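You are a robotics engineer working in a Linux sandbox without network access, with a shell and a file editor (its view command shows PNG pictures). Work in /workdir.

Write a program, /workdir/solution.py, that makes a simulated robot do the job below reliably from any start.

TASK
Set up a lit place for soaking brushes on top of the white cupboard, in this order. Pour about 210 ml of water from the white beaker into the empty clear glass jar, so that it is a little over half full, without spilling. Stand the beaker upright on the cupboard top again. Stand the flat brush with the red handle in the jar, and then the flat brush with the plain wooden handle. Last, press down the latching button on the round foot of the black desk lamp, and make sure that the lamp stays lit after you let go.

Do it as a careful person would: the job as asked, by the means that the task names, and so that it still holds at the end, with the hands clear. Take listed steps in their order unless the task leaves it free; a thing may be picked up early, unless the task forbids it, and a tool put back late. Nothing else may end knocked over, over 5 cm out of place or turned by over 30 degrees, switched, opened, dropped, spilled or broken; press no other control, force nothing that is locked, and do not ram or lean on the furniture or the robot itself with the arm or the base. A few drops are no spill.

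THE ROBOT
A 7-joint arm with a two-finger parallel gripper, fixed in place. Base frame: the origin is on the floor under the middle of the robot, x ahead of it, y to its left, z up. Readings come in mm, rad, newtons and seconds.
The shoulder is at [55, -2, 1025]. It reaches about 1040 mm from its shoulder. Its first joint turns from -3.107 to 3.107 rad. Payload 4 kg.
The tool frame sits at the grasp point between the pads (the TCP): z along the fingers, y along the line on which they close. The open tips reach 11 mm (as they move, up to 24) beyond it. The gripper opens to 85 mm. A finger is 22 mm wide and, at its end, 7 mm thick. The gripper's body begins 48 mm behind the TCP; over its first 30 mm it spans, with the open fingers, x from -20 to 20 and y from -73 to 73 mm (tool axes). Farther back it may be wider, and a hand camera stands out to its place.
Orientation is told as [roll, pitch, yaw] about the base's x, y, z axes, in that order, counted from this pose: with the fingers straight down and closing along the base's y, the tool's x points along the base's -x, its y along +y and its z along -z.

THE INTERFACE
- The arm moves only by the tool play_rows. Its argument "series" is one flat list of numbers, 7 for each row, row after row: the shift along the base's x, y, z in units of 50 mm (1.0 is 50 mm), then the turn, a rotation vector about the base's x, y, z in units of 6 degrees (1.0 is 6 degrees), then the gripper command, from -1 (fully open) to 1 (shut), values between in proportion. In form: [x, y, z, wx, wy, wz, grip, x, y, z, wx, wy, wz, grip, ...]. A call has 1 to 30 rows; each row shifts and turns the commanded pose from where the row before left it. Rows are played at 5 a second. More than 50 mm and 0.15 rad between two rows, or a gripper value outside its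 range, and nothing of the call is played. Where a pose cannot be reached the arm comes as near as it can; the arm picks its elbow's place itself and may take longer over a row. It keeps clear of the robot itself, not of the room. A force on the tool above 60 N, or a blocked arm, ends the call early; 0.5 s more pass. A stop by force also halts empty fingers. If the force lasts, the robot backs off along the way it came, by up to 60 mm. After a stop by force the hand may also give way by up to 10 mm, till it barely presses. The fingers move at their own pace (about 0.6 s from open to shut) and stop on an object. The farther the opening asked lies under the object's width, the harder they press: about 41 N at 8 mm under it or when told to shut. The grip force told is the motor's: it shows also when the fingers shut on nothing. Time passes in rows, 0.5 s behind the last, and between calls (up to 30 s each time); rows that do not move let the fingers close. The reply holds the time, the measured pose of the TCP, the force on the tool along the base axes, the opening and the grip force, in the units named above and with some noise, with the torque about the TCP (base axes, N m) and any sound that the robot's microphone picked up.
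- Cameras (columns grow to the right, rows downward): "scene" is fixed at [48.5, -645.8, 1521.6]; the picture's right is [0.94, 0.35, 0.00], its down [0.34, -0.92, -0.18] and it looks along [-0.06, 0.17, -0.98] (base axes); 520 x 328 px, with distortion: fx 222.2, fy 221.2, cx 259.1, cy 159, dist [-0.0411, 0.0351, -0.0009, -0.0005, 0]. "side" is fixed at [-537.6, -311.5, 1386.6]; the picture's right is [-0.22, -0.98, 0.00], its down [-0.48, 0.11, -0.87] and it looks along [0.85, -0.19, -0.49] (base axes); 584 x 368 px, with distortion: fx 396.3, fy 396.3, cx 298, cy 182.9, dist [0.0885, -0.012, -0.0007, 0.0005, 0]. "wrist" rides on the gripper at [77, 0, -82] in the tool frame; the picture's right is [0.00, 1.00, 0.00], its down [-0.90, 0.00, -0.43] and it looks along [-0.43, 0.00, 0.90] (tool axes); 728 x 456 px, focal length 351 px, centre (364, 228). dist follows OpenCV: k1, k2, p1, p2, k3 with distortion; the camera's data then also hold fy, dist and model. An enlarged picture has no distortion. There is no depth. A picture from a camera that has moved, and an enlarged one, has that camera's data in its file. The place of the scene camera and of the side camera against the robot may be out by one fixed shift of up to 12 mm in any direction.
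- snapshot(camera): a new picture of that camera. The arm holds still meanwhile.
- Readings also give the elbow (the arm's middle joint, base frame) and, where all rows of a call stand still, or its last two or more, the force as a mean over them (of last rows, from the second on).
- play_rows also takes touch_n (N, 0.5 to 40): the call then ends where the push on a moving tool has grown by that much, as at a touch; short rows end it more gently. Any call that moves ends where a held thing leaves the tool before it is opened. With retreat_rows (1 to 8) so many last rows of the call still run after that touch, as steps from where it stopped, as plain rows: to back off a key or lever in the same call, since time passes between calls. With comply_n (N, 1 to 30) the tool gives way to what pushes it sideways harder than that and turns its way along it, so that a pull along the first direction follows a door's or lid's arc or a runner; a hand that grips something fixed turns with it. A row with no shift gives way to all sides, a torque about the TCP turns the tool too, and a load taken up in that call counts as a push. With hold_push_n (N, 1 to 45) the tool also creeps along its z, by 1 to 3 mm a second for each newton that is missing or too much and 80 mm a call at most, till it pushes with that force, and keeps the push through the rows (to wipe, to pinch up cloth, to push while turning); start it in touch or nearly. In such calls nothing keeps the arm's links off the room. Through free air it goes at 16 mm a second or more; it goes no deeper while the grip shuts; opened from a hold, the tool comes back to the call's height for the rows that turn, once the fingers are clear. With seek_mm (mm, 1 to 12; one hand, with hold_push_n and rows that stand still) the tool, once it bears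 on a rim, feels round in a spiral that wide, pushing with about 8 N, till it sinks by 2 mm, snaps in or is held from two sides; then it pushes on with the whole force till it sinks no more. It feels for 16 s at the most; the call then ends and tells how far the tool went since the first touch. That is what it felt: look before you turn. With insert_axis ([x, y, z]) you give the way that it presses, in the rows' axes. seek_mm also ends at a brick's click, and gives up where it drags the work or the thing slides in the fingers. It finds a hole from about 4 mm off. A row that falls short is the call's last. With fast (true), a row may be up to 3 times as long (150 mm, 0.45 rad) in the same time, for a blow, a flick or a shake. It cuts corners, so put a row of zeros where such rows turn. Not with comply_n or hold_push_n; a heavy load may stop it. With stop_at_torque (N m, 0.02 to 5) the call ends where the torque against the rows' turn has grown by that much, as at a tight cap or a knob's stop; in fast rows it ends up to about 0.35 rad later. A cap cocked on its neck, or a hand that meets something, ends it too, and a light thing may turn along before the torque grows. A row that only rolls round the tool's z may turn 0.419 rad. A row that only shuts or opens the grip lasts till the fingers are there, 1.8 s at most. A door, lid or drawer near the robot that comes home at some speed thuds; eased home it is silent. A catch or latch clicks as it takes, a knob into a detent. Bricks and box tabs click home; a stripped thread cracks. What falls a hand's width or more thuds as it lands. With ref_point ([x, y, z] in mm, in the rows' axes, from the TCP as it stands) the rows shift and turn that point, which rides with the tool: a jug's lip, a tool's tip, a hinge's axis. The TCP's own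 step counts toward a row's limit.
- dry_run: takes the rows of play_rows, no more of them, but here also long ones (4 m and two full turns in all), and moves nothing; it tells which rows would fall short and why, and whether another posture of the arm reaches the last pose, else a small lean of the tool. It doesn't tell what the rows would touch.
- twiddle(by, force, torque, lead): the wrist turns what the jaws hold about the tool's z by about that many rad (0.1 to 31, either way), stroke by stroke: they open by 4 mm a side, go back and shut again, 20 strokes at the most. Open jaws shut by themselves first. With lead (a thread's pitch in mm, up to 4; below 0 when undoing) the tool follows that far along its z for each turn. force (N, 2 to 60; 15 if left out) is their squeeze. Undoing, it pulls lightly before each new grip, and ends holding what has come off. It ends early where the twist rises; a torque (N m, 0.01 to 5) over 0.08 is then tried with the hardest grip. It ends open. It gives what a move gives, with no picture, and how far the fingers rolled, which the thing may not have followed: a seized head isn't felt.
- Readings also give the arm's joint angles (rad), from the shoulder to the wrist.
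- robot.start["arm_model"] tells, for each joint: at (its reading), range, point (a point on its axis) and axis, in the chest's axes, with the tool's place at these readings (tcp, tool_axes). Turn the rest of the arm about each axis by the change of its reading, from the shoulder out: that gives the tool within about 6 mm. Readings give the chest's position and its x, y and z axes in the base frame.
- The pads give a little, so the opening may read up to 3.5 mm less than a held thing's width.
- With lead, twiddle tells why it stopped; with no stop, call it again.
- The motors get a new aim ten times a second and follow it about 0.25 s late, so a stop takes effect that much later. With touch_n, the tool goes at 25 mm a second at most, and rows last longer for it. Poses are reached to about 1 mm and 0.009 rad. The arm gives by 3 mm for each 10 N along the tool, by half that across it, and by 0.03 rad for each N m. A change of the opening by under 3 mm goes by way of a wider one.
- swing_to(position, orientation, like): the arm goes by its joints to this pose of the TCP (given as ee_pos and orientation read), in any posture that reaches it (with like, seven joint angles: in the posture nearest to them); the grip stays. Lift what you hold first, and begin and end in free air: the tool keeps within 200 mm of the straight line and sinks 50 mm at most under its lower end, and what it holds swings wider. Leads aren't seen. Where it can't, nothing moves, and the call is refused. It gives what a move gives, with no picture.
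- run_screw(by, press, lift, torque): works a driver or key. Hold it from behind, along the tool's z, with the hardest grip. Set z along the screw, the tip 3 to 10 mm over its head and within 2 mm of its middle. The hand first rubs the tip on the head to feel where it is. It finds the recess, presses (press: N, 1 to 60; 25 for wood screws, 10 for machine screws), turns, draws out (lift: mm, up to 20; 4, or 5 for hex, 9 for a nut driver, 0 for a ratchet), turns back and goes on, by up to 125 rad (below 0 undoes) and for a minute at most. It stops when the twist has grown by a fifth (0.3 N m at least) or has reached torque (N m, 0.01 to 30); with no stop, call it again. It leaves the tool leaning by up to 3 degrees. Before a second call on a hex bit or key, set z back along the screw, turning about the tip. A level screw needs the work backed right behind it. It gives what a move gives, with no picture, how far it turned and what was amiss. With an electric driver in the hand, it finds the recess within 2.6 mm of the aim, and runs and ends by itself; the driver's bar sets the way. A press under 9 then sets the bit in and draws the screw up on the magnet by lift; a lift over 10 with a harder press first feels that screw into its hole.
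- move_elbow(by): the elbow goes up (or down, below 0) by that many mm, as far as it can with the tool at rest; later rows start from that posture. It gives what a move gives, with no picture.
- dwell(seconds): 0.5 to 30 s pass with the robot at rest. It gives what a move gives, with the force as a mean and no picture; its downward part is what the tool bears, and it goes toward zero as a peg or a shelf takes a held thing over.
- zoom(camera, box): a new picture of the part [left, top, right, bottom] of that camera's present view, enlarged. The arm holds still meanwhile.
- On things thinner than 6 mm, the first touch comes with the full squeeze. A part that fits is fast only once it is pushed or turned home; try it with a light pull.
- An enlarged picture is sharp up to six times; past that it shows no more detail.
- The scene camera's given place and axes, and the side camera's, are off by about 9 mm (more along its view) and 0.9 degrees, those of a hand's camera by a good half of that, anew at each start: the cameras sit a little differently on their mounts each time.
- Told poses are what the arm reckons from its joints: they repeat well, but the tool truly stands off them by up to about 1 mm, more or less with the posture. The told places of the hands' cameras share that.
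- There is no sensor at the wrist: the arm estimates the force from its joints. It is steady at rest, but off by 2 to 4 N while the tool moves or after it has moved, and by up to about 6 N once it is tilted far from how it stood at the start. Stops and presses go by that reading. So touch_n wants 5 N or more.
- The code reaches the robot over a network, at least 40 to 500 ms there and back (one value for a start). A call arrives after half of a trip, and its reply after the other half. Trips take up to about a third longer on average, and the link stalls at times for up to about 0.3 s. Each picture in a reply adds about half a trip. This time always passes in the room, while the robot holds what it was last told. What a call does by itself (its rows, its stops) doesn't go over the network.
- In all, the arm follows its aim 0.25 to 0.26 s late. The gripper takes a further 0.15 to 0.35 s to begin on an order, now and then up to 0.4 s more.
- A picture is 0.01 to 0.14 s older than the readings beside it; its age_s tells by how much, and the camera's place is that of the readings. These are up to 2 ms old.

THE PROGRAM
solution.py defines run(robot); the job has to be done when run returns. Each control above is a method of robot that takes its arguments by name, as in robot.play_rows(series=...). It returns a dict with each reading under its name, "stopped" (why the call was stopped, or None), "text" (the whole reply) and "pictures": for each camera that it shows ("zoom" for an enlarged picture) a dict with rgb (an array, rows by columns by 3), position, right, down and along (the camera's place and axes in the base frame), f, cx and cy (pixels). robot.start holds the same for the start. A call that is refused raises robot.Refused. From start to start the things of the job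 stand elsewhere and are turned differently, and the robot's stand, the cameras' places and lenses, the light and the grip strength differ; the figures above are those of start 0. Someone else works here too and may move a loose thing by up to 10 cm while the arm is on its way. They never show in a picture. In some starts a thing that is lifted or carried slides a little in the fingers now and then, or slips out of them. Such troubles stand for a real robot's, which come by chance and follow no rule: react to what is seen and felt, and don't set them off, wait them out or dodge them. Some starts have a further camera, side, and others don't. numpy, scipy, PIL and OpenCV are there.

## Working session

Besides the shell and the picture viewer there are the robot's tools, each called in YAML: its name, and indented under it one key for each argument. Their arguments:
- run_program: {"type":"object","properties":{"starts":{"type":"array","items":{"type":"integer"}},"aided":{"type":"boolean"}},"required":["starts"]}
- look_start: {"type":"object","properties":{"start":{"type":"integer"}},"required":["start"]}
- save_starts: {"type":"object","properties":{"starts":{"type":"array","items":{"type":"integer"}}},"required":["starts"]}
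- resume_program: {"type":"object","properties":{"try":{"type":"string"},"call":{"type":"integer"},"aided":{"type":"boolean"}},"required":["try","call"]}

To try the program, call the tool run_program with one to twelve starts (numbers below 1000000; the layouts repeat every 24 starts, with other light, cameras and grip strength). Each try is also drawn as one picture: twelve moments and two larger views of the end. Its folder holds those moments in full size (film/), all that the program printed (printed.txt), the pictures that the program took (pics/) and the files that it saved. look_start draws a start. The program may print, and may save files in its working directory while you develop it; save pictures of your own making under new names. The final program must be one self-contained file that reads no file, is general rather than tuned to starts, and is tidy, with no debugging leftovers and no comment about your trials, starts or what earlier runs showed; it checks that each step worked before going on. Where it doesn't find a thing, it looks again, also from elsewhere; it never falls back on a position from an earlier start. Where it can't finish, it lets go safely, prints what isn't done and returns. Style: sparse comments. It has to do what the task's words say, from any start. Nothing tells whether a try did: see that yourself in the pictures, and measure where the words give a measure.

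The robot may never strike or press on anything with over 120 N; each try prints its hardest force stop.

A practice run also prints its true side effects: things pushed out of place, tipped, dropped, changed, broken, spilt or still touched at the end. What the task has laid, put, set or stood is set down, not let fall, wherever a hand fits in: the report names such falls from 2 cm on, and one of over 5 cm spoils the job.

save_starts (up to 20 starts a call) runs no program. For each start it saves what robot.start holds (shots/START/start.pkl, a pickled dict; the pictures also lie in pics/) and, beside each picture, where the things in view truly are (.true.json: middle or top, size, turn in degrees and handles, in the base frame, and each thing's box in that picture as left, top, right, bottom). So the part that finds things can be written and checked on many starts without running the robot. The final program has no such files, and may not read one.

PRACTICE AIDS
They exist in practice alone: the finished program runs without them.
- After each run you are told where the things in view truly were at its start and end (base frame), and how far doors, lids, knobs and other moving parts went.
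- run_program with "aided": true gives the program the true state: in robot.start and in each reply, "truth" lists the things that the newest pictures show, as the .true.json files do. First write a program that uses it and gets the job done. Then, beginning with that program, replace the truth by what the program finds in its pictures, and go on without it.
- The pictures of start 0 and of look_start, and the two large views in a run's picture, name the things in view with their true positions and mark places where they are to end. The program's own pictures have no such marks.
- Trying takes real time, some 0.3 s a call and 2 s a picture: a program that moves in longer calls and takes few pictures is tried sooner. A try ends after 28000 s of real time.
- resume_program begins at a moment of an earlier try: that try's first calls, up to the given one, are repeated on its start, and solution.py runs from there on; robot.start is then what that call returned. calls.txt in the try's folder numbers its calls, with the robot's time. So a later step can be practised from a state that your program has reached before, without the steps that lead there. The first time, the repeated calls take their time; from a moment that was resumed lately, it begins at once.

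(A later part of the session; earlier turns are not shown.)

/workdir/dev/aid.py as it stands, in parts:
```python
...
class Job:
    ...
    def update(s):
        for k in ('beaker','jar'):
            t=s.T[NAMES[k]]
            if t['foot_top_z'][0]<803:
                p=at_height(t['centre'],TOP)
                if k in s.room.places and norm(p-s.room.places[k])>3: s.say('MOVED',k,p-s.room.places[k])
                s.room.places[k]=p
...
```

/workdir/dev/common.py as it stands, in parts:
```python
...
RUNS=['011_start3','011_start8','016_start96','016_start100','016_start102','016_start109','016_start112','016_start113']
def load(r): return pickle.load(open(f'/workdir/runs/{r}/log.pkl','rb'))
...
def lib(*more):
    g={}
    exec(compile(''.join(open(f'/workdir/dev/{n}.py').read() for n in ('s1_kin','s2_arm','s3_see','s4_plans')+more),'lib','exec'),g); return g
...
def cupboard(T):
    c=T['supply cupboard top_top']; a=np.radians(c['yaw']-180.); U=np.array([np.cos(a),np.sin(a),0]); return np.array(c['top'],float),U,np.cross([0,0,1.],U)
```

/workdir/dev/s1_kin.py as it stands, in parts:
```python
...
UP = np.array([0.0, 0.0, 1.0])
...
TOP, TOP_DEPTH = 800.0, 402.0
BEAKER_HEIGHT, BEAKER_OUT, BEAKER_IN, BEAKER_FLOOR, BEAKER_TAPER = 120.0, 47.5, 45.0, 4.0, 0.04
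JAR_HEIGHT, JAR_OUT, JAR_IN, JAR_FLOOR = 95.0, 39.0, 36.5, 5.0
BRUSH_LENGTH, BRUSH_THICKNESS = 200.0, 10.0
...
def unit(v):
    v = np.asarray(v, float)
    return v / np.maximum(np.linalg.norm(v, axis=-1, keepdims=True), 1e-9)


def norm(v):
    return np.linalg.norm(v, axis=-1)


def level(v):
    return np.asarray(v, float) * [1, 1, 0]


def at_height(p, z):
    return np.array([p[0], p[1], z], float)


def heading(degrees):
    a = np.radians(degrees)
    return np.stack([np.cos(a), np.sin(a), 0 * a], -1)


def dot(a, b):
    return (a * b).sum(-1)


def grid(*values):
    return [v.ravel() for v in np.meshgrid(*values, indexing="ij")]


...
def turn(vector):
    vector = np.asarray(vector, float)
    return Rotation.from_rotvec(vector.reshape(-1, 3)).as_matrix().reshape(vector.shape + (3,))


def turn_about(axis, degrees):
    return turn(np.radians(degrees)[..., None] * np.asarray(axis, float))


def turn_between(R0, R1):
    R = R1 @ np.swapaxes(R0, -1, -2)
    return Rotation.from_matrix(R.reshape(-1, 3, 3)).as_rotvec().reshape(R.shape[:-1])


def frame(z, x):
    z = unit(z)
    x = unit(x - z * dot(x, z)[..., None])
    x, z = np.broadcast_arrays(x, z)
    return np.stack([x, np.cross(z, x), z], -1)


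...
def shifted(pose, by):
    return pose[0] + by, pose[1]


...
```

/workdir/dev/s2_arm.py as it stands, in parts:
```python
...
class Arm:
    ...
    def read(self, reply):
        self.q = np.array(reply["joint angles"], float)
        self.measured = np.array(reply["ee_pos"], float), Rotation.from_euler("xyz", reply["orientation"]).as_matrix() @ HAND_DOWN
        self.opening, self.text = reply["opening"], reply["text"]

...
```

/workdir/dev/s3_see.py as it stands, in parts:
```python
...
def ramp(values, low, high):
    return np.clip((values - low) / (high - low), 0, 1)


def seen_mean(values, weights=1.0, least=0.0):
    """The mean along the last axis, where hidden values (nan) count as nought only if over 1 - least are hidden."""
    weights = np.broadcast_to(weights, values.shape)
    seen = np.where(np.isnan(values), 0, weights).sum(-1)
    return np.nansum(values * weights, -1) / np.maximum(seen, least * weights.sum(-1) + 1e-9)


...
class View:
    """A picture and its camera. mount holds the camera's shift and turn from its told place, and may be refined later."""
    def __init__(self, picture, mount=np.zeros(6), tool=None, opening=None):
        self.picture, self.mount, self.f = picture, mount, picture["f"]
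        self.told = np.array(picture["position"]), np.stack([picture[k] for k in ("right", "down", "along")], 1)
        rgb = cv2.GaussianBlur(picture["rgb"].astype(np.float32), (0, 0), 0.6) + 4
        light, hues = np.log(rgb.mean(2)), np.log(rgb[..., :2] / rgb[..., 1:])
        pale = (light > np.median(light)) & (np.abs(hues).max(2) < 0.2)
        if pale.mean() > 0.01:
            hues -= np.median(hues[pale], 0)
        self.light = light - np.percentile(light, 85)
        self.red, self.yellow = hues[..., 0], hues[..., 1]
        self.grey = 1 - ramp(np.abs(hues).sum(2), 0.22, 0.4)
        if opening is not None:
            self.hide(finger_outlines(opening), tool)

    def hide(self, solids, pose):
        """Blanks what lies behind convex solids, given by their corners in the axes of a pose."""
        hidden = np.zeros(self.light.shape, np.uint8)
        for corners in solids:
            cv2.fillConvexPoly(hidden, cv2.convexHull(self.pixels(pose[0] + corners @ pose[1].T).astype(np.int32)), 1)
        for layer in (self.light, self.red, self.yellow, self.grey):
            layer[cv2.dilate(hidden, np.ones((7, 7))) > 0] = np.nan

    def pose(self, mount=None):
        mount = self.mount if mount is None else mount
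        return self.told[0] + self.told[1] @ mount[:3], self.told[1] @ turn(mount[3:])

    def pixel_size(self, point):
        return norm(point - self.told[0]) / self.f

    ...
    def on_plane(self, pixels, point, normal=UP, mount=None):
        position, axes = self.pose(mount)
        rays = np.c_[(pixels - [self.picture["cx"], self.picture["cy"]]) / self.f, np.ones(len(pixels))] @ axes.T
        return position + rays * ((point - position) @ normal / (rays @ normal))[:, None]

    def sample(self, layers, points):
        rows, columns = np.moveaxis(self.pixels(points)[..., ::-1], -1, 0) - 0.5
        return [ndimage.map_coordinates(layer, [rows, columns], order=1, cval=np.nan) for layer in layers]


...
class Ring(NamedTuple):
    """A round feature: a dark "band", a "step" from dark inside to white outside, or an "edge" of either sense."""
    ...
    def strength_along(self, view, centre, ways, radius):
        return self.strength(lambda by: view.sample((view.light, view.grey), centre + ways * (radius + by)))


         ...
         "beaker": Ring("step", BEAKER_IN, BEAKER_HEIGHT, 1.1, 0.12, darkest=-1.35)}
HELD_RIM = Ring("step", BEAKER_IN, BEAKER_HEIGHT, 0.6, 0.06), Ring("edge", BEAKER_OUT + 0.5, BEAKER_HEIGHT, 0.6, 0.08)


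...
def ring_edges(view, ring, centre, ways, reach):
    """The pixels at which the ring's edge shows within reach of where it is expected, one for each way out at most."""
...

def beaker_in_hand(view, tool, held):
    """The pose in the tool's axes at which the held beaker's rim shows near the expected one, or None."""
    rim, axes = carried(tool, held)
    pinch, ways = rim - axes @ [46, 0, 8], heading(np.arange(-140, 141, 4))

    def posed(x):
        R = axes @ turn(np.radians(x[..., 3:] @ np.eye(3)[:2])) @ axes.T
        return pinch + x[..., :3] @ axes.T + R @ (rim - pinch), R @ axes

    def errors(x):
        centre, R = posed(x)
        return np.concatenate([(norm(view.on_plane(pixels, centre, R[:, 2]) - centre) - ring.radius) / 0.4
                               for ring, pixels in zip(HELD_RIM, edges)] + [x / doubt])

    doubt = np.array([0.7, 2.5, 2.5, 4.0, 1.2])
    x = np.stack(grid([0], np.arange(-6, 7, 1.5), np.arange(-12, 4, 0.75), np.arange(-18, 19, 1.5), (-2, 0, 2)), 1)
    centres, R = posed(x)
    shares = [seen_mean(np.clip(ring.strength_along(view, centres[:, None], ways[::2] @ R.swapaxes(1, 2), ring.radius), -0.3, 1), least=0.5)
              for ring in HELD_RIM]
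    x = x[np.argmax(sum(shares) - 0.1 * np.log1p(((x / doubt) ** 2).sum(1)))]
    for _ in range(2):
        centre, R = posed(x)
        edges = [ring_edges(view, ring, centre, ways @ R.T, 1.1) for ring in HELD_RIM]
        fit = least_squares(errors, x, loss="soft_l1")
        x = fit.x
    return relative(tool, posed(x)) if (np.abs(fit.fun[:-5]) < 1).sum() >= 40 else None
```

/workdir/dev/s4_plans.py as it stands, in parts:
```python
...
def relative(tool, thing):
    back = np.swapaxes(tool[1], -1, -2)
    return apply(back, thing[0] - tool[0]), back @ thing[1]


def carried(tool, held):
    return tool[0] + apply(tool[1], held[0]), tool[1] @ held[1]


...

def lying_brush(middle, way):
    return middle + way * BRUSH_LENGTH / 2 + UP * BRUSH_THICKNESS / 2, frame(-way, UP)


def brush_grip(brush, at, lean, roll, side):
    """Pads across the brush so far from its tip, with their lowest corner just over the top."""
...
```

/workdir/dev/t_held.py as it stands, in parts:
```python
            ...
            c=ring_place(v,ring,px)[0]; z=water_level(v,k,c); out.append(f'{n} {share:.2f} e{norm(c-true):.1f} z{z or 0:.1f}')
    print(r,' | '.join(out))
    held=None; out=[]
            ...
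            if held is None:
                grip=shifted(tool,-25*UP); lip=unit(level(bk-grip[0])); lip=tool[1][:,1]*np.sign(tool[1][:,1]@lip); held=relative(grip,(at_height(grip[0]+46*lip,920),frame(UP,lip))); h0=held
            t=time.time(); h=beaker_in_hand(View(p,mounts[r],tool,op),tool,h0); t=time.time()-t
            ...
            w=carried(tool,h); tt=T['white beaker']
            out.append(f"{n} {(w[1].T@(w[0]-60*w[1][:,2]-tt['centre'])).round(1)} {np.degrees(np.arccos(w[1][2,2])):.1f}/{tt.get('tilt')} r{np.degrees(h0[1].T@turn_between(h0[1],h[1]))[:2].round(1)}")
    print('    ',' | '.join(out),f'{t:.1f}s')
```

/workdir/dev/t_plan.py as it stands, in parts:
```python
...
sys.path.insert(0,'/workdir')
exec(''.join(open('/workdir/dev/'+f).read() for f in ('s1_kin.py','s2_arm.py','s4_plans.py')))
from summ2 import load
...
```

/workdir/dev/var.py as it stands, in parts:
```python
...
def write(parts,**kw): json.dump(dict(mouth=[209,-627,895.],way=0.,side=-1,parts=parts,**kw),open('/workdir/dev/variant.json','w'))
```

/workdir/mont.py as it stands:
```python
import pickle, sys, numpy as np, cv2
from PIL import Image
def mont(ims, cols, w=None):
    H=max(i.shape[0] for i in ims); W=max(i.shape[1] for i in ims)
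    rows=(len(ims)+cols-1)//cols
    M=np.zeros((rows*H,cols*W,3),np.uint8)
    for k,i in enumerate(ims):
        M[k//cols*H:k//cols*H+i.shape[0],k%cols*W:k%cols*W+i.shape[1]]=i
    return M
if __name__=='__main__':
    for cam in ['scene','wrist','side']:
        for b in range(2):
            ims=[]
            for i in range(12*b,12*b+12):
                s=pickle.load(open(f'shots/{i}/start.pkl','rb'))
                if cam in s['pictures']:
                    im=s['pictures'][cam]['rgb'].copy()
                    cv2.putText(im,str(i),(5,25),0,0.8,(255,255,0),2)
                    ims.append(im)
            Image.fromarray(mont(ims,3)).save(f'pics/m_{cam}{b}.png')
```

```bash
cd /workdir/dev && python - <<'E'
s=open('s3_see.py').read()
s=s.replace('''HELD_RIM = Ring("step", BEAKER_IN, BEAKER_HEIGHT, 0.6, 0.06), Ring("edge", BEAKER_OUT + 0.5, BEAKER_HEIGHT, 0.6, 0.08)
''','''HELD_RIM = Ring("step", BEAKER_IN, BEAKER_HEIGHT, 0.6, 0.035)
''')
a=s.index('def beaker_in_hand')
s=s[:a]+'''def beaker_in_hand(view, tool, held):
    """The pose in the tool's axes at which the held beaker's rim shows near the expected one, or None."""
    rim, axes = carried(tool, held)
    pinch, ways = rim - axes @ [46, 0, 8], heading(np.arange(-140, 141, 4))

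    def posed(x):
        R = axes @ turn(np.radians(x[..., 3:] @ np.eye(3)[:2])) @ axes.T
        return pinch + x[..., :3] @ axes.T + R @ (rim - pinch), R @ axes

    def errors(x):
        centre, R = posed(x)
        return np.r_[(norm(view.on_plane(pixels, centre, R[:, 2]) - centre) - HELD_RIM.radius) / 0.3, x / doubt]

    doubt = np.array([0.7, 2.5, 2.5, 4.0, 0.8])
    x = np.stack(grid((-0.7, 0, 0.7), np.arange(-6, 7, 1.0), np.arange(-12, 4, 1.0), np.arange(-18, 19, 1.5), [0]), 1)
    centres, R = posed(x)
    inner, outer = (np.clip(ring.strength_along(view, centres[:, None], ways[::2] @ R.swapaxes(1, 2), ring.radius), -0.3, 1)
                    for ring in (HELD_RIM, Ring("edge", BEAKER_OUT + 0.5, BEAKER_HEIGHT, 1.0, 0.06)))
    x = x[np.argmax(seen_mean(inner + outer, least=0.5) - 0.1 * np.log1p(((x / doubt) ** 2).sum(1)))]
    for _ in range(2):
        centre, R = posed(x)
        pixels = ring_edges(view, HELD_RIM, centre, ways @ R.T, 1.1)
        fit = least_squares(errors, x, loss="soft_l1")
        x = fit.x
    return relative(tool, posed(x)) if (np.abs(fit.fun[:-5]) < 1).sum() >= 20 else None
'''
open('s3_see.py','w').write(s)
s=open('t_held.py').read()
s=s.replace("held=relative(grip,(at_height(grip[0]+46*lip,920),frame(UP,lip))); h0=held","bk=(at_height(grip[0]+46*lip,920),frame(UP,lip)); sag=turn_about(bk[1][:,1],2.3); held=relative(grip,(grip[0]+sag@(bk[0]-grip[0])+unit(level(grip[1][:,0]))*2-bk[1][:,0],sag@bk[1])); h0=held")
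s=s.replace("""{(w[1].T@(w[0]-60*w[1][:,2]-tt['centre'])).round(1)} {np.degrees(np.arccos(w[1][2,2])):.1f}/{tt.get('tilt')} r""","""{(h0[1].T@(h[0]-h0[0])).round(1)} r""").replace("print(r,' | '.join(out))","")
open('t_held.py','w').write(s)
E
python t_held.py
```

```text
     b_low [-0.7  1.  -1.2] r[-0.1  0. ] | b_lift [-0.5  1.  -1.3] r[0.2 0. ] | beside [-0.3  0.2 -1.9] r[0.7 0. ] | ready [-0.1  0.4 -1. ] r[0.3 0.1] | after [ 0.1  0.1 -1. ] r[0.3 0.1] | back [-0.3  0.1 -1.3] r[ 0.1 -0.1] | b_down [-1.1  1.  -1.4] r[-0. -0.] 0.3s
     b_low [-1.8  0.4 -0.9] r[1.1 0. ] | b_lift [-1.9  0.3 -1.8] r[1.6 0.1] | beside [-2.2  0.3 -1.1] r[1. 0.] | ready [-0.6 -0.  -1.9] r[1.6 0.1] | after [-0.3  0.1 -1.8] r[1.4 0.4] | back [-2.2  0.1 -1.7] r[ 1. -0.] | b_down [-1.7  0.5 -1.2] r[1. 0.] 0.3s
     b_low [-1.  -0.2 -1.8] r[-0.6  0. ] | b_lift [-0.7 -0.8 -2.6] r[-0.5  0.2] | beside [-1.1 -0.1 -2.8] r[-0.4 -0. ] | ready [ 0.4 -0.3 -2.4] r[0.  1.4] | after [-0.3 -0.4 -2.3] r[0.1 0.2] | back [-1.8 -0.2 -2.4] r[ 0.6 -0.3] | b_down [-0.4 -0.3 -2.9] r[ 0.3 -0.1] 0.3s
     b_low [-1.2  0.6 -1.7] r[0.6 0.1] | b_lift [-2.2  1.  -1. ] r[-0.1  0.1] | beside [-2.   0.7 -0.9] r[ 0.2 -0. ] | ready [-1.8  1.  -0.9] r[-0.8 -0.1] | after [-0.6  0.4 -1.4] r[ 0.1 -0.2] | back [-2.3  0.5 -0.4] r[-0.3 -0.2] | b_down [-1.9  0.5 -1.1] r[ 0.1 -0. ] 0.3s
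     b_low [-0.6 -0.4 -3.1] r[1.1 0.3] | b_lift [-0.1 -0.4 -3.4] r[0.7 0.4] | beside [-0.5  0.1 -3.7] r[0.2 0.1] | ready [ 1.   0.3 -1.9] r[-1.   2.2] | after [ 1.   0.1 -1.9] r[-1.1  1.8] | back [-0.4 -0.4 -2.2] r[-0.6  0.1] | b_down [ 0.  -0.5 -2.8] r[-0.3  0.4] 0.3s
     b_low [-1.3  0.2 -1.7] r[ 0.3 -0.4] | b_lift [-1.   0.5 -1.6] r[ 0.4 -0.3] | beside [-0.5  0.4 -1.7] r[ 0.5 -0.2] | ready [-0.3  0.3 -0.2] r[ 0.6 -0. ] | after [-0.2 -0.2 -0.3] r[ 0.8 -0.2] | back [-0.3  0.1 -1.2] r[ 0.6 -0.2] | b_down [-1.2 -0.4 -1.4] r[ 0.5 -0.4] 0.3s
     b_low [ 0.1  1.5 -2.2] r[0.8 0.3] | b_lift [ 0.1  1.5 -2.5] r[1.1 0.3] | beside [-0.   1.6 -2.4] r[0.7 0.3] | ready [-0.4  1.4 -2.4] r[0.3 0.2] | after [-0.3  1.5 -2.1] r[ 0.1 -0.1] | back [-0.9  1.1 -2.2] r[ 0.5 -0.1] | b_down [-0.2  1.6 -1.6] r[0.1 0.3] 0.3s
     b_low [-1.9  0.3 -1.7] r[-0.5 -0.3] | b_lift [-1.3  0.2 -2.2] r[-0.7 -0.2] | beside [-2.6  0.1 -1.9] r[-0.3 -0.1] | ready [-2.3 -0.6 -0.8] r[1. 0.] | after [-1.2  0.4 -1.7] r[-0.6 -0.1] | back [-2.7 -0.2 -1.3] r[ 0.1 -0.1] | b_down [-1.9  0.3 -1.7] r[-0.3 -0.3] 0.3s
```

```bash
cd /workdir/dev && python - <<'E'
s=open('s3_see.py').read()
s=s.replace("R = axes @ turn(np.radians(x[..., 3:] @ np.eye(3)[:2])) @ axes.T","R = turn_about(axes[:, 0], x[..., 3])")
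s=s.replace("doubt = np.array([0.7, 2.5, 2.5, 4.0, 0.8])","doubt = np.array([1.0, 2.5, 2.5, 4.0])").replace("grid((-0.7, 0, 0.7), np.arange(-6, 7, 1.0), np.arange(-12, 4, 1.0), np.arange(-18, 19, 1.5), [0])","grid((-1, 0, 1), np.arange(-6, 7), np.arange(-12, 4), np.arange(-18, 19, 1.5))").replace("fit.fun[:-5]","fit.fun[:-4]")
s=s.replace('''        self.grey = 1 - ramp(np.abs(hues).sum(2), 0.22, 0.4)
''','''        self.grey = 1 - ramp(np.abs(hues).sum(2), 0.22, 0.4)
        self.colours = {"red": ramp(self.red - self.yellow, 0.15, 0.8),
                        "wood": ramp(self.yellow, 0.07, 0.36) * ramp(self.red, -0.05, 0.1) * ramp(self.red - self.yellow, 0.5, 0.25)}
''').replace("for layer in (self.light, self.red, self.yellow, self.grey):","for layer in (self.light, self.red, self.grey, *self.colours.values()):")
s+='''

def climb(score, x, steps, rounds=5):
    """The best point near x, by ever finer grids; score takes a batch of points."""
    tries = np.stack(grid(*[(-1, -0.5, 0, 0.5, 1) if len(x) < 4 else (-1, 0, 1)] * len(x)), 1) * steps
    for k in range(rounds):
        marks = score(x + tries * 0.6 ** k)
        x = x + tries[marks.argmax()] * 0.6 ** k
    return x, marks.max()


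def brush_contrasts(view, name, tips, axes, lowest=66):
    """For a batch of brushes, how the colour drops across the handle's sides, end and neck, and the bristles' root."""
    z = np.r_[201, 57, 27, np.linspace(lowest, 194, 14)]
    radius = np.interp(z, (57, 125, 201), (4.9, 5.9, 3.3))[:, None]
    middle, axes = tips[:, None] + axes[:, None] * z[:, None], axes[:, None]
    ray = unit(middle - view.pose()[0])
    side = unit(np.cross(axes, ray))
    ahead, near, edge = np.cross(ray, side), np.cross(axes, side) * radius, side * radius

    def drop(colour, points, ways):
        gaps = ways[:, :, None] * np.array([0.8, 1.8, 3.2])[:, None]
        inside, outside = view.sample([view.colours[colour]], points[:, :, None] + np.stack([-gaps, gaps]))[0]
        return (inside - outside).reshape(len(tips), -1)

    def across(colour, k, sense, rise, half):
        return drop(colour, (middle + rise * near)[:, k, None] + side[:, k, None] * [[-half], [half]], sense * ahead[:, k, None])

    sides = np.hstack([drop(name, (middle + sense * edge)[:, 3:], sense * side[:, 3:]) for sense in (-1, 1)])
    return (sides, across(name, 0, 1, np.sign(dot(axes, ray))[..., None], 0.8), across(name, 1, -1, 1, 1.0),
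            across("wood", 2, 1, 0.9, 5.0))


def weighed(parts, weights, least):
    return seen_mean(np.hstack(parts), np.concatenate([np.full(p.shape[1], w / p.shape[1]) for p, w in zip(parts, weights)]), least)


def lying_brush(middle, way):
    return middle + way * BRUSH_LENGTH / 2 + UP * BRUSH_THICKNESS / 2, frame(-way, UP)


def search_brush(view, name, middle, axes, spans):
    """The best pose for a lying brush within a level rectangle, its mark, and whether its head and handle both show."""
    a, b = (np.arange(-span, span, 1.5) for span in spans)
    spots = at_height(middle, TOP + BRUSH_THICKNESS / 2) + a[:, None, None] * axes[0] + b[None, :, None] * axes[1]
    coloured = view.sample([view.colours[name]], spots)[0] > 0.45
    parts, count = ndimage.label(coloured & ~ndimage.maximum_filter(ndimage.minimum_filter(coloured, 14), 20))

    def contrasts(x):
        tips, R = lying_brush(np.c_[x[:, :2], np.full(len(x), TOP)], heading(x[:, 2]))
        return brush_contrasts(view, name, tips, R[..., 2])

    def score(x):
        return weighed(contrasts(x), (0.52, 0.16, 0.16, 0.16), 0.55)

    best = (0.0, None)
    for k in np.argsort(-np.bincount(parts.ravel(), minlength=count + 1)[1:])[:8]:
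        points = spots[parts == k + 1]
        if len(points) < 50:
            break
        centre = points.mean(0)
        way = np.linalg.svd(points - centre, full_matrices=False)[2][0]
        if np.ptp((points - centre) @ way) < 30:
            continue
        for angle in np.degrees(np.arctan2(way[1], way[0])) + np.array([0, 180]):
            x = np.c_[(centre + heading(angle) * np.arange(-40, 100, 2.0)[:, None])[:, :2], np.full(70, angle)]
            x, mark = climb(score, x[score(x).argmax()], [2.0, 2.0, 1.5])
            best = max(best, (mark, x), key=lambda found: found[0])
    mark, x = best
    if x is None:
        return None, 0.0, False
    sides, end, neck, root = (seen_mean(part[0], least=0.5) for part in contrasts(x[None]))
    return lying_brush(at_height(x, TOP), heading(x[2])), mark, min(sides, neck, max(root, end)) > 0.3


def brush_in_hand(view, tool, name, held):
    """The held brush's pose in the tool's axes; it may have slid along the pads and turned between them."""
    tip, axes = carried(tool, held)
    pinch = tip + axes[:, 2] * (axes[:, 2] @ (tool[0] + tool[1][:, 2] * 17 - tip))

    def posed(x):
        R = turn_about(tool[1][:, 1], x[:, 1]) @ axes
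        return pinch + R[..., 2] * (x[:, :1] - norm(pinch - tip)) + tool[1][:, 1] * x[:, 2:], R

    def score(x):
        tips, R = posed(x)
        return weighed(brush_contrasts(view, name, tips, R[..., 2]), (0.4, 0.3, 0.3, 0.0), 1.0) - 0.02 * np.log1p(((x / [3, 3, 1]) ** 2).sum(1))

    x = np.stack(grid(np.arange(-30, 31, 2.0), np.arange(-40, 41, 1.0), [0]), 1)
    x, mark = climb(score, x[score(x).argmax()], [1.5, 1.0, 1.0])
    return relative(tool, [v[0] for v in posed(x[None])]), mark


def search_standing(views, name, jar):
    """The ends of the brush that stands in the jar, and its mark."""
    def line(x):
        tips = jar + np.c_[x[:, :2], np.full(len(x), JAR_FLOOR + 4)]
        return tips, unit(jar + np.c_[x[:, 2:], np.full(len(x), JAR_HEIGHT)] - tips)

    def score(x):
        outside = np.maximum(np.maximum(norm(x[:, :2]), norm(x[:, 2:])) - (JAR_IN - 2), 0)
        return np.mean([weighed(brush_contrasts(view, name, *line(x), 115)[:2], (0.75, 0.25), 0.6) for view in views], 0) - 0.03 * outside

    disc = np.stack(grid(*[np.arange(-32, 33, 4.0)] * 2), 1)
    disc = disc[norm(disc) < JAR_IN - 2]
    x = np.hstack([disc[index] for index in grid(np.flatnonzero((disc % 8 == 0).all(1)), np.arange(len(disc)))])
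    tips, axes = line(x)
    points, rough = tips[:, None] + axes[:, None] * np.r_[np.linspace(115, 192, 8), 215, 230][:, None], 0
    for view in views:
        colour = np.nan_to_num(view.colours[name])
        thin = colour - ndimage.grey_opening(colour, int(24 / view.pixel_size(jar + UP * 150)))
        rough = rough + np.nan_to_num(view.sample([ndimage.gaussian_filter(thin, 5)], points)[0]) @ np.r_[np.ones(8), -1, -1]
    x, mark = max((climb(score, x[k], [4, 4, 2.5, 2.5], 7) for k in np.argsort(-rough)[:12]), key=lambda found: found[1])
    tips, axes = line(x[None])
    return (tips[0], tips[0] + axes[0] * BRUSH_LENGTH), mark
'''
open('s3_see.py','w').write(s)
s=open('s4_plans.py').read()
s=s.replace('''def lying_brush(middle, way):
    return middle + way * BRUSH_LENGTH / 2 + UP * BRUSH_THICKNESS / 2, frame(-way, UP)


''','')
open('s4_plans.py','w').write(s)
E
cat > t_brush.py <<'E'
from common import *
globals().update(lib()); import time
mounts=pickle.load(open('mounts.pkl','rb'))
NAMES={'red':'red flat brush','wood':'wooden paste brush'}
for r in RUNS:
    L=load(r); out=[]; C,U,V=cupboard(L[0][2])
    for n,p,T,tool,op,seen in L:
        if n=='wide' or n.endswith(('_look','_hover','_entry','_laid')) and n[0]!='b':
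          for k in (NAMES if n=='wide' else [n.split('_')[0]]):
            t0=time.time(); v=View(p,mounts[r],tool,op); b,mark,sure=search_brush(v,k,C+V*10,(U,V),(420,215)); t0=time.time()-t0
            t=T[NAMES[k]]; true=lying_brush(at_height(t['centre'],TOP),heading(t['yaw']))
            if b is None: out.append(f'{n} -'); continue
            e=true[1].T@(b[0]+b[1][:,2]*100-true[0]-true[1][:,2]*100)
            out.append(f"{n} {mark:.2f}{'S' if sure else ''} l{e[1]:.1f} a{e[2]:.1f} {np.degrees(turn_between(true[1],b[1])[2]):.1f}")
    print(r,' | '.join(out),f'{t0:.1f}s')
E
python t_brush.py
```

```text
011_start3 wide - | wide 0.72S l-1.2 a1.5 -0.5 | wide 0.87S l0.5 a2.7 0.1 | wide 0.85S l-0.9 a1.6 -0.1 | wide 0.67S l-0.0 a2.6 -0.1 | wide 0.81S l-1.0 a2.2 -0.6 | red_look 0.77S l1.0 a3.2 0.2 | red_hover 0.85S l1.4 a60.0 179.8 | red_entry 0.70S l0.4 a3.0 0.2 | wood_look 0.81S l-1.1 a2.0 -0.5 | wood_hover 0.88S l-1.5 a2.9 -0.4 | wood_entry 0.90S l-1.8 a3.5 -0.5 | wood_laid 0.80S l-0.7 a2.0 0.6 | wood_look 0.75S l-1.0 a0.4 0.6 | wood_hover 0.80S l-1.5 a58.2 -178.9 | wood_entry 0.62S l-2.4 a59.5 -178.1 0.1s
011_start8 wide - | wide 0.70S l-0.2 a3.7 -0.9 | wide - | wide 0.44 l-2.2 a-1.4 -1.6 | wide 0.66S l-1.2 a4.9 0.3 | wide 0.65S l-0.4 a5.2 -0.5 | red_look 0.77S l-1.0 a3.1 0.2 | red_hover 0.85S l-1.0 a60.3 -179.6 | red_entry 0.68S l-0.9 a5.8 0.3 | wood_look 0.92S l-0.2 a3.0 -0.7 | wood_hover 0.83S l0.4 a59.8 179.7 | wood_entry 0.69S l0.3 a5.5 -0.4 0.1s
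016_start96 wide 0.77 l0.7 a-0.8 0.0 | wide 0.86S l-0.3 a2.5 0.1 | wide 0.79S l0.1 a1.6 0.0 | wide 0.73 l-0.0 a3.6 0.2 | wide 0.73S l0.3 a2.1 -0.1 | wide 0.69S l-0.4 a3.2 0.2 | red_look 0.92S l0.6 a3.0 -0.1 | red_hover 0.75S l0.6 a3.6 0.1 | red_entry 0.73 l1.3 a57.9 179.2 0.1s
016_start100 wide 0.56S l1.4 a2.9 -0.0 | wide 0.54S l-0.1 a5.2 -0.4 | wide 0.69S l0.2 a1.3 -1.3 | wide 0.42 l333.3 a-220.0 -7.9 | wide 0.60S l0.2 a1.5 -0.5 | wide 0.62S l0.3 a3.6 0.1 | red_look 0.89S l-0.2 a1.6 -0.3 | red_hover 0.76S l-0.1 a1.3 -0.2 | red_entry 0.94 l4.9 a2.8 1.4 | red_look 0.91S l0.2 a1.8 -0.3 | red_hover 0.78S l0.4 a1.6 -0.2 | red_entry 0.92S l0.4 a3.0 -0.1 0.1s
016_start102 wide - | wide - | wide 0.86 l0.2 a61.8 -179.8 | wide 0.83 l-0.4 a-2.0 -0.2 | wide 0.63S l-0.1 a4.0 -0.1 | wide 0.67S l-0.1 a-0.5 -0.1 | red_look 0.75S l-0.2 a2.8 -0.1 | red_hover 0.70S l0.7 a60.5 179.8 | red_entry 0.68 l0.3 a0.2 0.1 | wood_look 0.79S l0.2 a0.5 -0.3 | wood_hover 0.66 l0.1 a-0.8 -0.2 | wood_entry 0.59 l-0.1 a-0.9 -0.1 0.1s
016_start109 wide 0.75 l1.2 a-2.0 -0.1 | wide 0.69S l0.0 a0.4 0.1 | wide 0.73S l0.3 a1.4 -0.5 | wide 0.86 l0.5 a-2.3 0.0 | wide 0.67S l1.7 a3.2 -0.3 | wide 0.68S l0.8 a-0.3 0.1 | red_look 0.93S l1.5 a2.8 -0.3 | red_hover 0.71S l0.9 a4.4 -0.7 | red_entry - | red_look 0.81S l1.8 a3.1 0.5 | red_hover 0.65S l1.1 a5.1 0.2 | red_entry 0.59S l1.3 a5.6 0.1 | wood_look 0.71S l0.1 a0.6 0.0 | wood_hover 0.66S l0.9 a3.9 -0.0 | wood_entry 0.70S l0.6 a4.4 -0.1 0.1s
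016_start112 wide 0.71 l0.5 a-3.5 -0.2 | wide 0.68S l-1.3 a1.1 0.3 | wide 0.71S l0.5 a1.5 -0.2 | wide 0.53 l-3.2 a2.0 5.1 | wide 0.61S l0.2 a2.6 -0.7 | wide 0.82S l-0.2 a2.0 -0.2 | red_look 0.77S l-0.4 a2.0 -0.4 | red_hover 0.67S l0.2 a2.6 -0.1 | red_entry 0.68S l0.1 a3.5 -0.0 | wood_look 0.74S l-0.5 a2.0 0.4 | wood_hover 0.76S l-0.7 a0.8 0.3 | wood_entry 0.83S l-0.3 a0.9 0.3 0.1s
016_start113 wide 0.63S l0.9 a3.0 -0.2 | wide 0.66S l-0.8 a2.0 0.4 | wide 0.62 l0.5 a-3.4 -0.3 | wide 0.73 l-1.1 a63.3 -179.7 | wide 0.63S l0.8 a2.6 -0.3 | wide 0.71S l-0.6 a0.7 0.3 | red_look 0.74S l0.8 a2.1 -0.4 | red_hover 0.76S l1.4 a59.9 179.6 | red_entry 0.68 l1.0 a-0.9 -0.3 | wood_look 0.90S l-0.7 a1.7 0.3 | wood_hover 0.75S l-0.5 a1.6 0.5 | wood_entry 0.74 l-0.7 a0.2 0.6 0.1s
```

```bash
cd /workdir/dev && cat > t_brush2.py <<'E'
from common import *
globals().update(lib()); import time
mounts=pickle.load(open('mounts.pkl','rb'))
NAMES={'red':'red flat brush','wood':'wooden paste brush'}
res={}
for r in RUNS:
    L=load(r)
    for n,p,T,tool,op,seen in L:
        if n.endswith(('_look','_hover','_entry')) and n[0]!='b':
            k=n.split('_')[0]; v=View(p,mounts[r],tool,op)
            t=T[NAMES[k]]; true=lying_brush(at_height(t['centre'],TOP),heading(t['yaw']))
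            d=np.arange(-9,9,.25); c=brush_contrasts(v,k,true[0]+d[:,None]*true[1][:,2],np.tile(true[1][:,2],(len(d),1)))
            row=[]
            for part in c[1:]:
                m=seen_mean(part,least=1); w=np.maximum(m-.8*m.max(),0); row.append(w@d/w.sum() if m.max()>.35 else np.nan)
            res.setdefault(n,[]).append(row)
for n,a in res.items(): a=np.array(a); print(n,np.nanmedian(a,0),np.nanstd(a,0),np.isfinite(a).sum(0))
E
python t_brush2.py 2>/dev/null
```

```text
red_look [-1.33  3.16  2.4 ] [0.85 0.55 0.67] [ 6 10 10]
red_hover [-1.49  4.36  2.82] [0.63 1.15 1.02] [10 10 10]
red_entry [-0.42  5.22  3.53] [1.29 1.15 1.1 ] [9 8 8]
wood_look [-1.12  2.05  1.68] [1.02 0.95 0.74] [5 7 7]
wood_hover [-1.95  3.48  2.68] [1.29 1.26 1.23] [6 7 7]
wood_entry [-1.7   3.67  3.32] [1.77 1.48 1.62] [6 6 7]
```

```bash
cd /workdir/dev && python - <<'E'
s=open('s3_see.py').read()
s=s.replace("z = np.r_[201, 57, 27, np.linspace(lowest, 194, 14)]","z = np.r_[BRUSH_LENGTH, 60, 29, np.linspace(lowest, 194, 14)]").replace("(57, 125, 201)","(60, 125, BRUSH_LENGTH)").replace("lowest=66","lowest=68")
s=s.replace('across(name, 1, -1, 1, 1.0)','across(name, 1, -1, 1.05, 1.0)').replace('across("wood", 2, 1, 0.9, 5.0)','across("wood", 2, 1, 1.05, 5.0)')
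a=s.index('def weighed'); b=s.index('def lying_brush')
s=s[:a]+'''def weighed(parts, weights, hidden=0.25):
    return sum(weight * np.nan_to_num(part, nan=hidden).mean(1) for part, weight in zip(parts, weights))


'''+s[b:]
a=s.index('def search_brush'); b=s.index('def brush_in_hand')
s=s[:a]+'''def lying_contrasts(view, name, x):
    tips, R = lying_brush(np.c_[x[:, :2], np.full(len(x), TOP)], heading(x[:, 2]))
    return brush_contrasts(view, name, tips, R[..., 2])


def fit_lying(view, name, middle, way, shifts):
    """The best pose of a lying brush along a line, its mark, and how well its sides, end, neck and root show."""
    def score(x):
        return weighed(lying_contrasts(view, name, x), (0.46, 0.18, 0.18, 0.18))

    x = np.c_[(middle + way * shifts[:, None])[:, :2], np.full(len(shifts), np.degrees(np.arctan2(way[1], way[0])))]
    x, mark = climb(score, x[score(x).argmax()], [2.0, 2.0, 1.5])
    shown = [seen_mean(part[0], least=0.4) for part in lying_contrasts(view, name, x[None])]
    return lying_brush(at_height(x, TOP), heading(x[2])), mark, shown


def search_brush(view, name, middle, axes, spans):
    """The best pose for a lying brush within a level rectangle, its mark, and whether the way it points is plain."""
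    a, b = (np.arange(-span, span, 1.5) for span in spans)
    spots = at_height(middle, TOP + BRUSH_THICKNESS / 2) + a[:, None, None] * axes[0] + b[None, :, None] * axes[1]
    coloured = view.sample([view.colours[name]], spots)[0] > 0.45
    parts, count = ndimage.label(coloured & ~ndimage.maximum_filter(ndimage.minimum_filter(coloured, 14), 20))
    best = None, 0.0, False
    for k in np.argsort(-np.bincount(parts.ravel(), minlength=count + 1)[1:])[:8]:
        points = spots[parts == k + 1]
        centre = points.mean(0)
        way = np.linalg.svd(points - centre, full_matrices=False)[2][0]
        if len(points) < 50 or np.ptp((points - centre) @ way) < 30:
            continue
        fits = [fit_lying(view, name, centre, sense * way, np.arange(-40, 100, 2.0)) for sense in (-1, 1)]
        (_, other, _), (pose, mark, (sides, end, neck, root)) = sorted(fits, key=lambda fit: fit[1])
        if mark > max(best[1], 0.33) and sides > 0.35:
            best = pose, mark, min(neck, max(root, end)) > 0.35 and mark > other + 0.04
    return best


'''+s[b:]
s=s.replace("(0.4, 0.3, 0.3, 0.0), 1.0)","(0.4, 0.3, 0.3), 0)").replace("(0.75, 0.25), 0.6)","(0.75, 0.25), 0.15)")
open('s3_see.py','w').write(s)
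E
python t_brush.py; cat > t_brush3.py <<'E'
from common import *
globals().update(lib()); import time
mounts=pickle.load(open('mounts.pkl','rb'))
NAMES={'red':'red flat brush','wood':'wooden paste brush'}
for r in RUNS:
    L=load(r); out=[]; views=[]
    for n,p,T,tool,op,seen in L:
        k=n.split('_')[0]
        if k not in NAMES: continue
        t=T[NAMES[k]]
        if n.endswith('_entry'): br=lying_brush(at_height(t['centre'],TOP),heading(t['yaw']))
        if n.endswith('_low'): held=relative(shifted(tool,-30*UP),br)
        if n.endswith(('_low','_lift','_over','_in','_lay')) and op>4:
            t0=time.time(); h,mark=brush_in_hand(View(p,mounts[r]),tool,k,held); w=carried(tool,h); w0=carried(tool,held)
            out.append(f"{n} {mark:.2f} e{(w[1].T@(w[0]+100*w[1][:,2]-t['centre'])).round(1)} n{(w[1].T@(w0[0]+100*w0[1][:,2]-t['centre'])).round(1)} r{np.degrees(turn_between(held[1],h[1])[1]):.1f}")
        if n.endswith('_left'): views=[View(p,mounts[r],tool,op)]
        if n.endswith('_stood'):
            views.append(View(p,mounts[r],tool,op)); jar=at_height(T['water jar']['centre'],TOP)
            for vs in (views,views[1:]):
                t0=time.time(); (a,b),mark=search_standing(vs,k,jar); m=-heading(t['yaw'])*np.cos(np.radians(t['tilt']))+UP*np.sin(np.radians(t['tilt']))
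                out.append(f"{n} {mark:.2f} mid{((a+b)/2-t['centre']).round()} end{(b-t['centre']-100*m).round()} tilt {t['tilt']} {time.time()-t0:.1f}s")
    print(r,'\n    '.join(' | '.join(out[i:i+3]) for i in range(0,len(out),3)))
E
python t_brush3.py
```

```text
011_start3 wide - | wide 0.80S l-1.1 a-0.3 -0.5 | wide 0.75S l0.4 a0.1 0.0 | wide 0.63S l-0.9 a-0.9 0.0 | wide 0.77S l0.0 a0.0 0.0 | wide 0.69S l-1.1 a-0.2 -0.7 | red_look 0.90S l1.0 a0.3 0.4 | red_hover 0.85S l1.2 a0.5 0.5 | red_entry 0.80S l0.6 a1.2 0.3 | wood_look 0.87S l-0.5 a0.5 0.1 | wood_hover 0.74S l-1.8 a1.0 -0.7 | wood_entry 0.70S l-1.7 a1.0 -0.5 | wood_laid 0.64S l-0.6 a-0.7 0.5 | wood_look 0.68S l-1.0 a-0.3 0.7 | wood_hover 0.72S l-0.2 a-2.5 0.9 | wood_entry 0.59S l-0.4 a-3.6 0.8 0.1s
011_start8 wide - | wide 0.81S l-0.1 a0.8 -0.9 | wide - | wide 0.41 l-1.7 a-0.4 -1.2 | wide 0.73S l-1.1 a1.6 0.4 | wide 0.70S l-0.4 a2.5 -0.6 | red_look 0.89S l-1.1 a0.4 0.1 | red_hover 0.84S l-0.6 a0.9 0.3 | red_entry 0.76S l-0.9 a1.6 0.2 | wood_look 0.78S l-0.1 a0.4 -0.6 | wood_hover 0.78S l0.3 a0.2 -0.3 | wood_entry 0.72S l0.5 a0.3 -0.2 0.1s
016_start96 wide 0.80S l0.4 a-0.2 -0.3 | wide 0.74S l-0.3 a0.1 0.1 | wide 0.92S l0.1 a-0.5 -0.1 | wide 0.76S l0.1 a0.6 0.1 | wide 0.88S l0.3 a-0.3 -0.1 | wide 0.81S l-0.3 a0.4 0.4 | red_look 0.81S l0.6 a0.5 -0.1 | red_hover 0.90S l0.6 a1.1 0.1 | red_entry 0.84S l0.2 a1.3 -0.5 0.1s
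016_start100 wide 0.66S l1.2 a-0.8 -0.1 | wide 0.56S l-0.2 a0.6 -0.4 | wide 0.55S l0.2 a-1.1 -1.6 | wide - | wide 0.74S l-0.2 a-1.0 -0.7 | wide 0.69S l0.3 a0.3 0.3 | red_look 0.78S l-0.1 a-0.7 -0.3 | red_hover 0.92S l-0.2 a-0.9 -0.2 | red_entry 0.62 l4.8 a3.8 1.4 | red_look 0.78S l0.3 a-0.3 -0.3 | red_hover 0.93S l0.2 a-0.3 -0.4 | red_entry 0.81S l0.5 a0.6 -0.0 0.1s
016_start102 wide - | wide - | wide 0.67S l0.6 a0.4 -0.1 | wide 0.70S l-0.2 a-0.9 -0.2 | wide 0.74S l-0.2 a0.9 -0.3 | wide 0.77S l-0.2 a-2.1 -0.5 | red_look 0.86S l-0.2 a0.0 -0.0 | red_hover 0.82S l0.4 a0.4 0.1 | red_entry 0.77S l0.0 a1.1 -0.1 | wood_look 0.89S l0.2 a-1.3 -0.4 | wood_hover 0.75S l-0.1 a-0.1 -0.4 | wood_entry 0.64 l-0.4 a0.1 -0.5 0.1s
016_start109 wide 0.56 l0.7 a-1.0 -0.6 | wide 0.78S l-0.1 a-2.0 0.0 | wide 0.89S l0.3 a-0.4 -0.5 | wide 0.60 l0.2 a-1.2 -0.4 | wide 0.79S l1.7 a-0.0 -0.3 | wide 0.78S l0.9 a-2.4 -0.0 | red_look 0.78S l1.4 a0.4 -0.1 | red_hover 0.75S l0.8 a1.8 -0.7 | red_entry - | red_look 0.94S l1.9 a1.0 0.6 | red_hover 0.70S l1.0 a2.7 0.1 | red_entry 0.63S l1.4 a2.8 0.3 | wood_look 0.80S l0.1 a-1.9 -0.1 | wood_hover 0.70S l0.9 a0.4 0.1 | wood_entry 0.73S l0.8 a-0.5 0.3 0.1s
016_start112 wide 0.53 l0.7 a-2.4 -0.1 | wide 0.77S l-1.2 a-0.7 0.4 | wide 0.83S l0.6 a-1.2 -0.1 | wide - | wide 0.72S l0.5 a-1.1 -0.4 | wide 0.60S l-0.2 a-0.3 0.4 | red_look 0.92S l-0.5 a-0.0 -0.7 | red_hover 0.78S l0.2 a-0.1 0.0 | red_entry 0.75S l0.1 a0.7 -0.0 | wood_look 0.84S l0.1 a0.0 1.1 | wood_hover 0.84S l-0.6 a-1.6 0.3 | wood_entry 0.88S l-0.2 a-1.6 0.5 0.1s
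016_start113 wide 0.71S l0.8 a-0.8 0.0 | wide 0.76S l-0.6 a-0.2 0.3 | wide 0.62 l0.9 a60.0 179.8 | wide 0.60S l-0.6 a-0.6 0.3 | wide 0.72S l0.5 a-0.3 -0.5 | wide 0.79S l-0.6 a-0.7 0.3 | red_look 0.86S l0.8 a-0.8 -0.4 | red_hover 0.79S l0.9 a-0.3 -0.3 | red_entry 0.77S l1.0 a0.0 -0.3 | wood_look 0.78S l-0.6 a-0.5 0.4 | wood_hover 0.85S l-0.9 a0.7 0.1 | wood_entry 0.83S l-1.3 a1.1 -0.1 0.1s
011_start3 red_low 0.65 e[0.4 0.1 0.8] n[ 1.   0.7 -0.7] r0.7 | red_lift 0.67 e[-0.2 -0.2  0.8] n[ 0.5  0.1 -0.3] r0.7 | red_over 0.84 e[-0.5 -1.2  0.1] n[ 0.6 -0.5 -0.9] r1.1
    red_in 0.82 e[-0.1 -1.1 -0.3] n[ 0.3 -0.2 -1.5] r0.4 | red_stood 0.76 mid[-4. -0.  7.] end[-10.   0.  11.] tilt 54 0.4s | red_stood 0.70 mid[-5.  1.  8.] end[-11.   0.  12.] tilt 54 0.2s
    wood_low 0.43 e[ 1.8 -2.3  1.9] n[ 2.  -1.4 -0.2] r-0.6 | wood_lay 0.53 e[ 1.7 -0.5  0.6] n[ 1.6 -0.4 -0.4] r0.1 | wood_low 0.77 e[-0.3 -0.5 -0.8] n[1. 0. 0.] r1.4
    wood_lift 0.77 e[-0.1 -0.6 -0.6] n[1.2 0.1 0.3] r1.5 | wood_over 0.61 e[-1.1 -2.3 -0.9] n[ 0.8 -0.7  0.3] r2.0 | wood_in 0.61 e[-5.9 -1.5  2.5] n[-2.  -0.2  0.3] r4.1
    wood_stood 0.62 mid[10.  2.  2.] end[-31.   5.  -0.] tilt 99 0.3s | wood_stood 0.86 mid[15.  8.  0.] end[-30.   5.  -3.] tilt 99 0.2s
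011_start8 red_low 0.64 e[-1.2  0.4  1.5] n[-0.   0.3  0.9] r1.3 | red_lift 0.65 e[-0.4  0.1  1.1] n[0.5 0.3 0.9] r1.0 | red_over 0.82 e[-0.7 -0.3 -0.7] n[-0.1 -0.6  0.8] r0.6
    red_in 0.82 e[-0.6 -0.4 -0.3] n[-0.6 -1.1  1. ] r-0.0 | red_stood 0.79 mid[-6.  2.  8.] end[-11.   3.  12.] tilt 55 0.4s | red_stood 0.83 mid[-7.  3. 10.] end[-16.   3.  15.] tilt 55 0.2s
    wood_low 0.74 e[ 6.9 -0.3 -2.6] n[ 1.  -0.  -0.1] r-6.3 | wood_lift 0.74 e[-0.9  0.1  0.3] n[ 0.2  0.3 -0.7] r1.1 | wood_over 0.72 e[-0.8 -0.4 -0.5] n[-0.  -0.9 -0.7] r0.8
    wood_in 0.66 e[-7.3 -0.   1.7] n[-2.9 -0.7 -0.5] r4.8 | wood_stood 0.70 mid[12. -1.  2.] end[-23.   4.  -0.] tilt 96 0.3s | wood_stood 0.89 mid[20.  3.  0.] end[-21.   4.  -4.] tilt 96 0.2s
016_start96 
016_start100 
016_start102 red_low 0.63 e[-0.9 -0.1  0.8] n[ 0. -0. -0.] r0.9 | red_lift 0.64 e[-0.4 -0.   1.1] n[ 0.5 -0.3 -0.2] r1.0 | red_over 0.85 e[-0.3 -0.4 -1.1] n[ 0.1 -0.2 -0.6] r0.4
    red_in 0.79 e[-0.5 -0.5 -0.8] n[-0.6 -0.2  0. ] r-0.2 | red_stood 0.71 mid[-3.  1.  5.] end[-5.  1.  6.] tilt 55 0.3s | red_stood 0.76 mid[-12.  -1.  10.] end[-21.  -4.  16.] tilt 55 0.2s
    wood_low 0.65 e[-0.1 -0.4  0.4] n[1. 0. 0.] r1.2 | wood_lift 0.60 e[-0.2 -0.6  0.7] n[ 1.2 -0.5 -0. ] r1.6 | wood_over 0.80 e[ 0.5 -0.3 -1.1] n[ 1.   0.1 -0.2] r0.6
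    wood_in 0.70 e[-6.   0.1  1.5] n[-0.4  0.4 -0.4] r6.3 | wood_stood 0.72 mid[6. 1. 2.] end[-34.  -8.  -0.] tilt 99 0.4s | wood_stood 0.70 mid[11. -1.  1.] end[-31.  -8.  -2.] tilt 99 0.2s
016_start109 red_low 0.63 e[-1.   0.7  0.9] n[0. 0. 0.] r1.0 | red_lift 0.60 e[-0.9  0.4  1.1] n[ 2.9  0.2 -0.1] r4.1 | red_over 0.60 e[-0.3 -0.   0.8] n[ 6.2 -0.4 -1. ] r7.1
    red_in 0.72 e[-0.9  0.8 -0.8] n[-1.5  0.5 -1.2] r-0.6 | red_stood 0.76 mid[0. 1. 5.] end[2. 2. 7.] tilt 54 0.4s | red_stood 0.87 mid[10.  8. 12.] end[22. 16. 21.] tilt 54 0.2s
    wood_low 0.81 e[-1.2  0.3 -0.9] n[-1.   0.8  0.6] r0.2 | wood_lift 0.77 e[-0.6 -0.3 -0.4] n[ 0.  -0.5 -0.5] r0.6 | wood_over 0.72 e[ 2.   1.  -1.6] n[4.6 0.7 0. ] r2.8
    wood_in 0.73 e[ 1.8  0.3 -2.7] n[ 2.8 -0.   0. ] r1.0 | wood_stood 0.83 mid[-12.  -3.   2.] end[-3. -1.  1.] tilt 82 0.4s | wood_stood 0.86 mid[ -2.  -3. -14.] end[ 43.   2. -33.] tilt 82 0.2s
016_start112 red_low 0.81 e[0.2 0.8 0.1] n[ 1.   0.9 -0.4] r1.0 | red_lift 0.77 e[-0.   0.1  0.1] n[ 1.  -0.6 -0.3] r1.2 | red_over 0.76 e[ 0.  -0.  -0.3] n[ 0.9 -0.2 -0.4] r1.0
    red_in 0.76 e[-0.1 -0.4  0.3] n[ 0.4 -0.7 -0.8] r0.6 | red_stood 0.80 mid[2. 4. 6.] end[5. 5. 8.] tilt 54 0.3s | red_stood 0.83 mid[ 6.  8. 10.] end[15. 15. 17.] tilt 54 0.2s
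016_start113 red_low 0.57 e[0.4 0.1 2. ] n[2.  0.9 0.5] r1.7 | red_lift 0.58 e[-0.1 -1.   1.5] n[ 1.2 -0.2  0.8] r1.4 | red_over 0.68 e[ 0.4 -0.3  0.8] n[1.7 0.3 0.1] r1.4
    red_in 0.70 e[ 0.4 -0.9  1.2] n[0.7 0.2 1. ] r0.3 | red_stood 0.71 mid[-1.  3.  6.] end[-0.  6.  7.] tilt 55 0.4s | red_stood 0.80 mid[ 2. 12. 10.] end[ 5. 24. 17.] tilt 55 0.2s
    wood_low 0.56 e[-2.5 -0.7  1.7] n[ 1.  -0.   0.1] r6.6 | wood_lift 0.61 e[-0.8 -1.5  0.7] n[ 0.4 -0.3 -0.3] r2.4 | wood_over 0.59 e[-2.8 -1.2 -0.8] n[-1.4  0.  -0.5] r2.8
    wood_in 0.56 e[-3.6 -1.7 -0.6] n[-2.9 -0.2 -0.3] r1.4 | wood_stood 0.53 mid[2. 9. 9.] end[ 3. 19. 14.] tilt 61 0.3s | wood_stood 0.80 mid[ 1.  8. 13.] end[ 4. 28. 21.] tilt 61 0.2s
```

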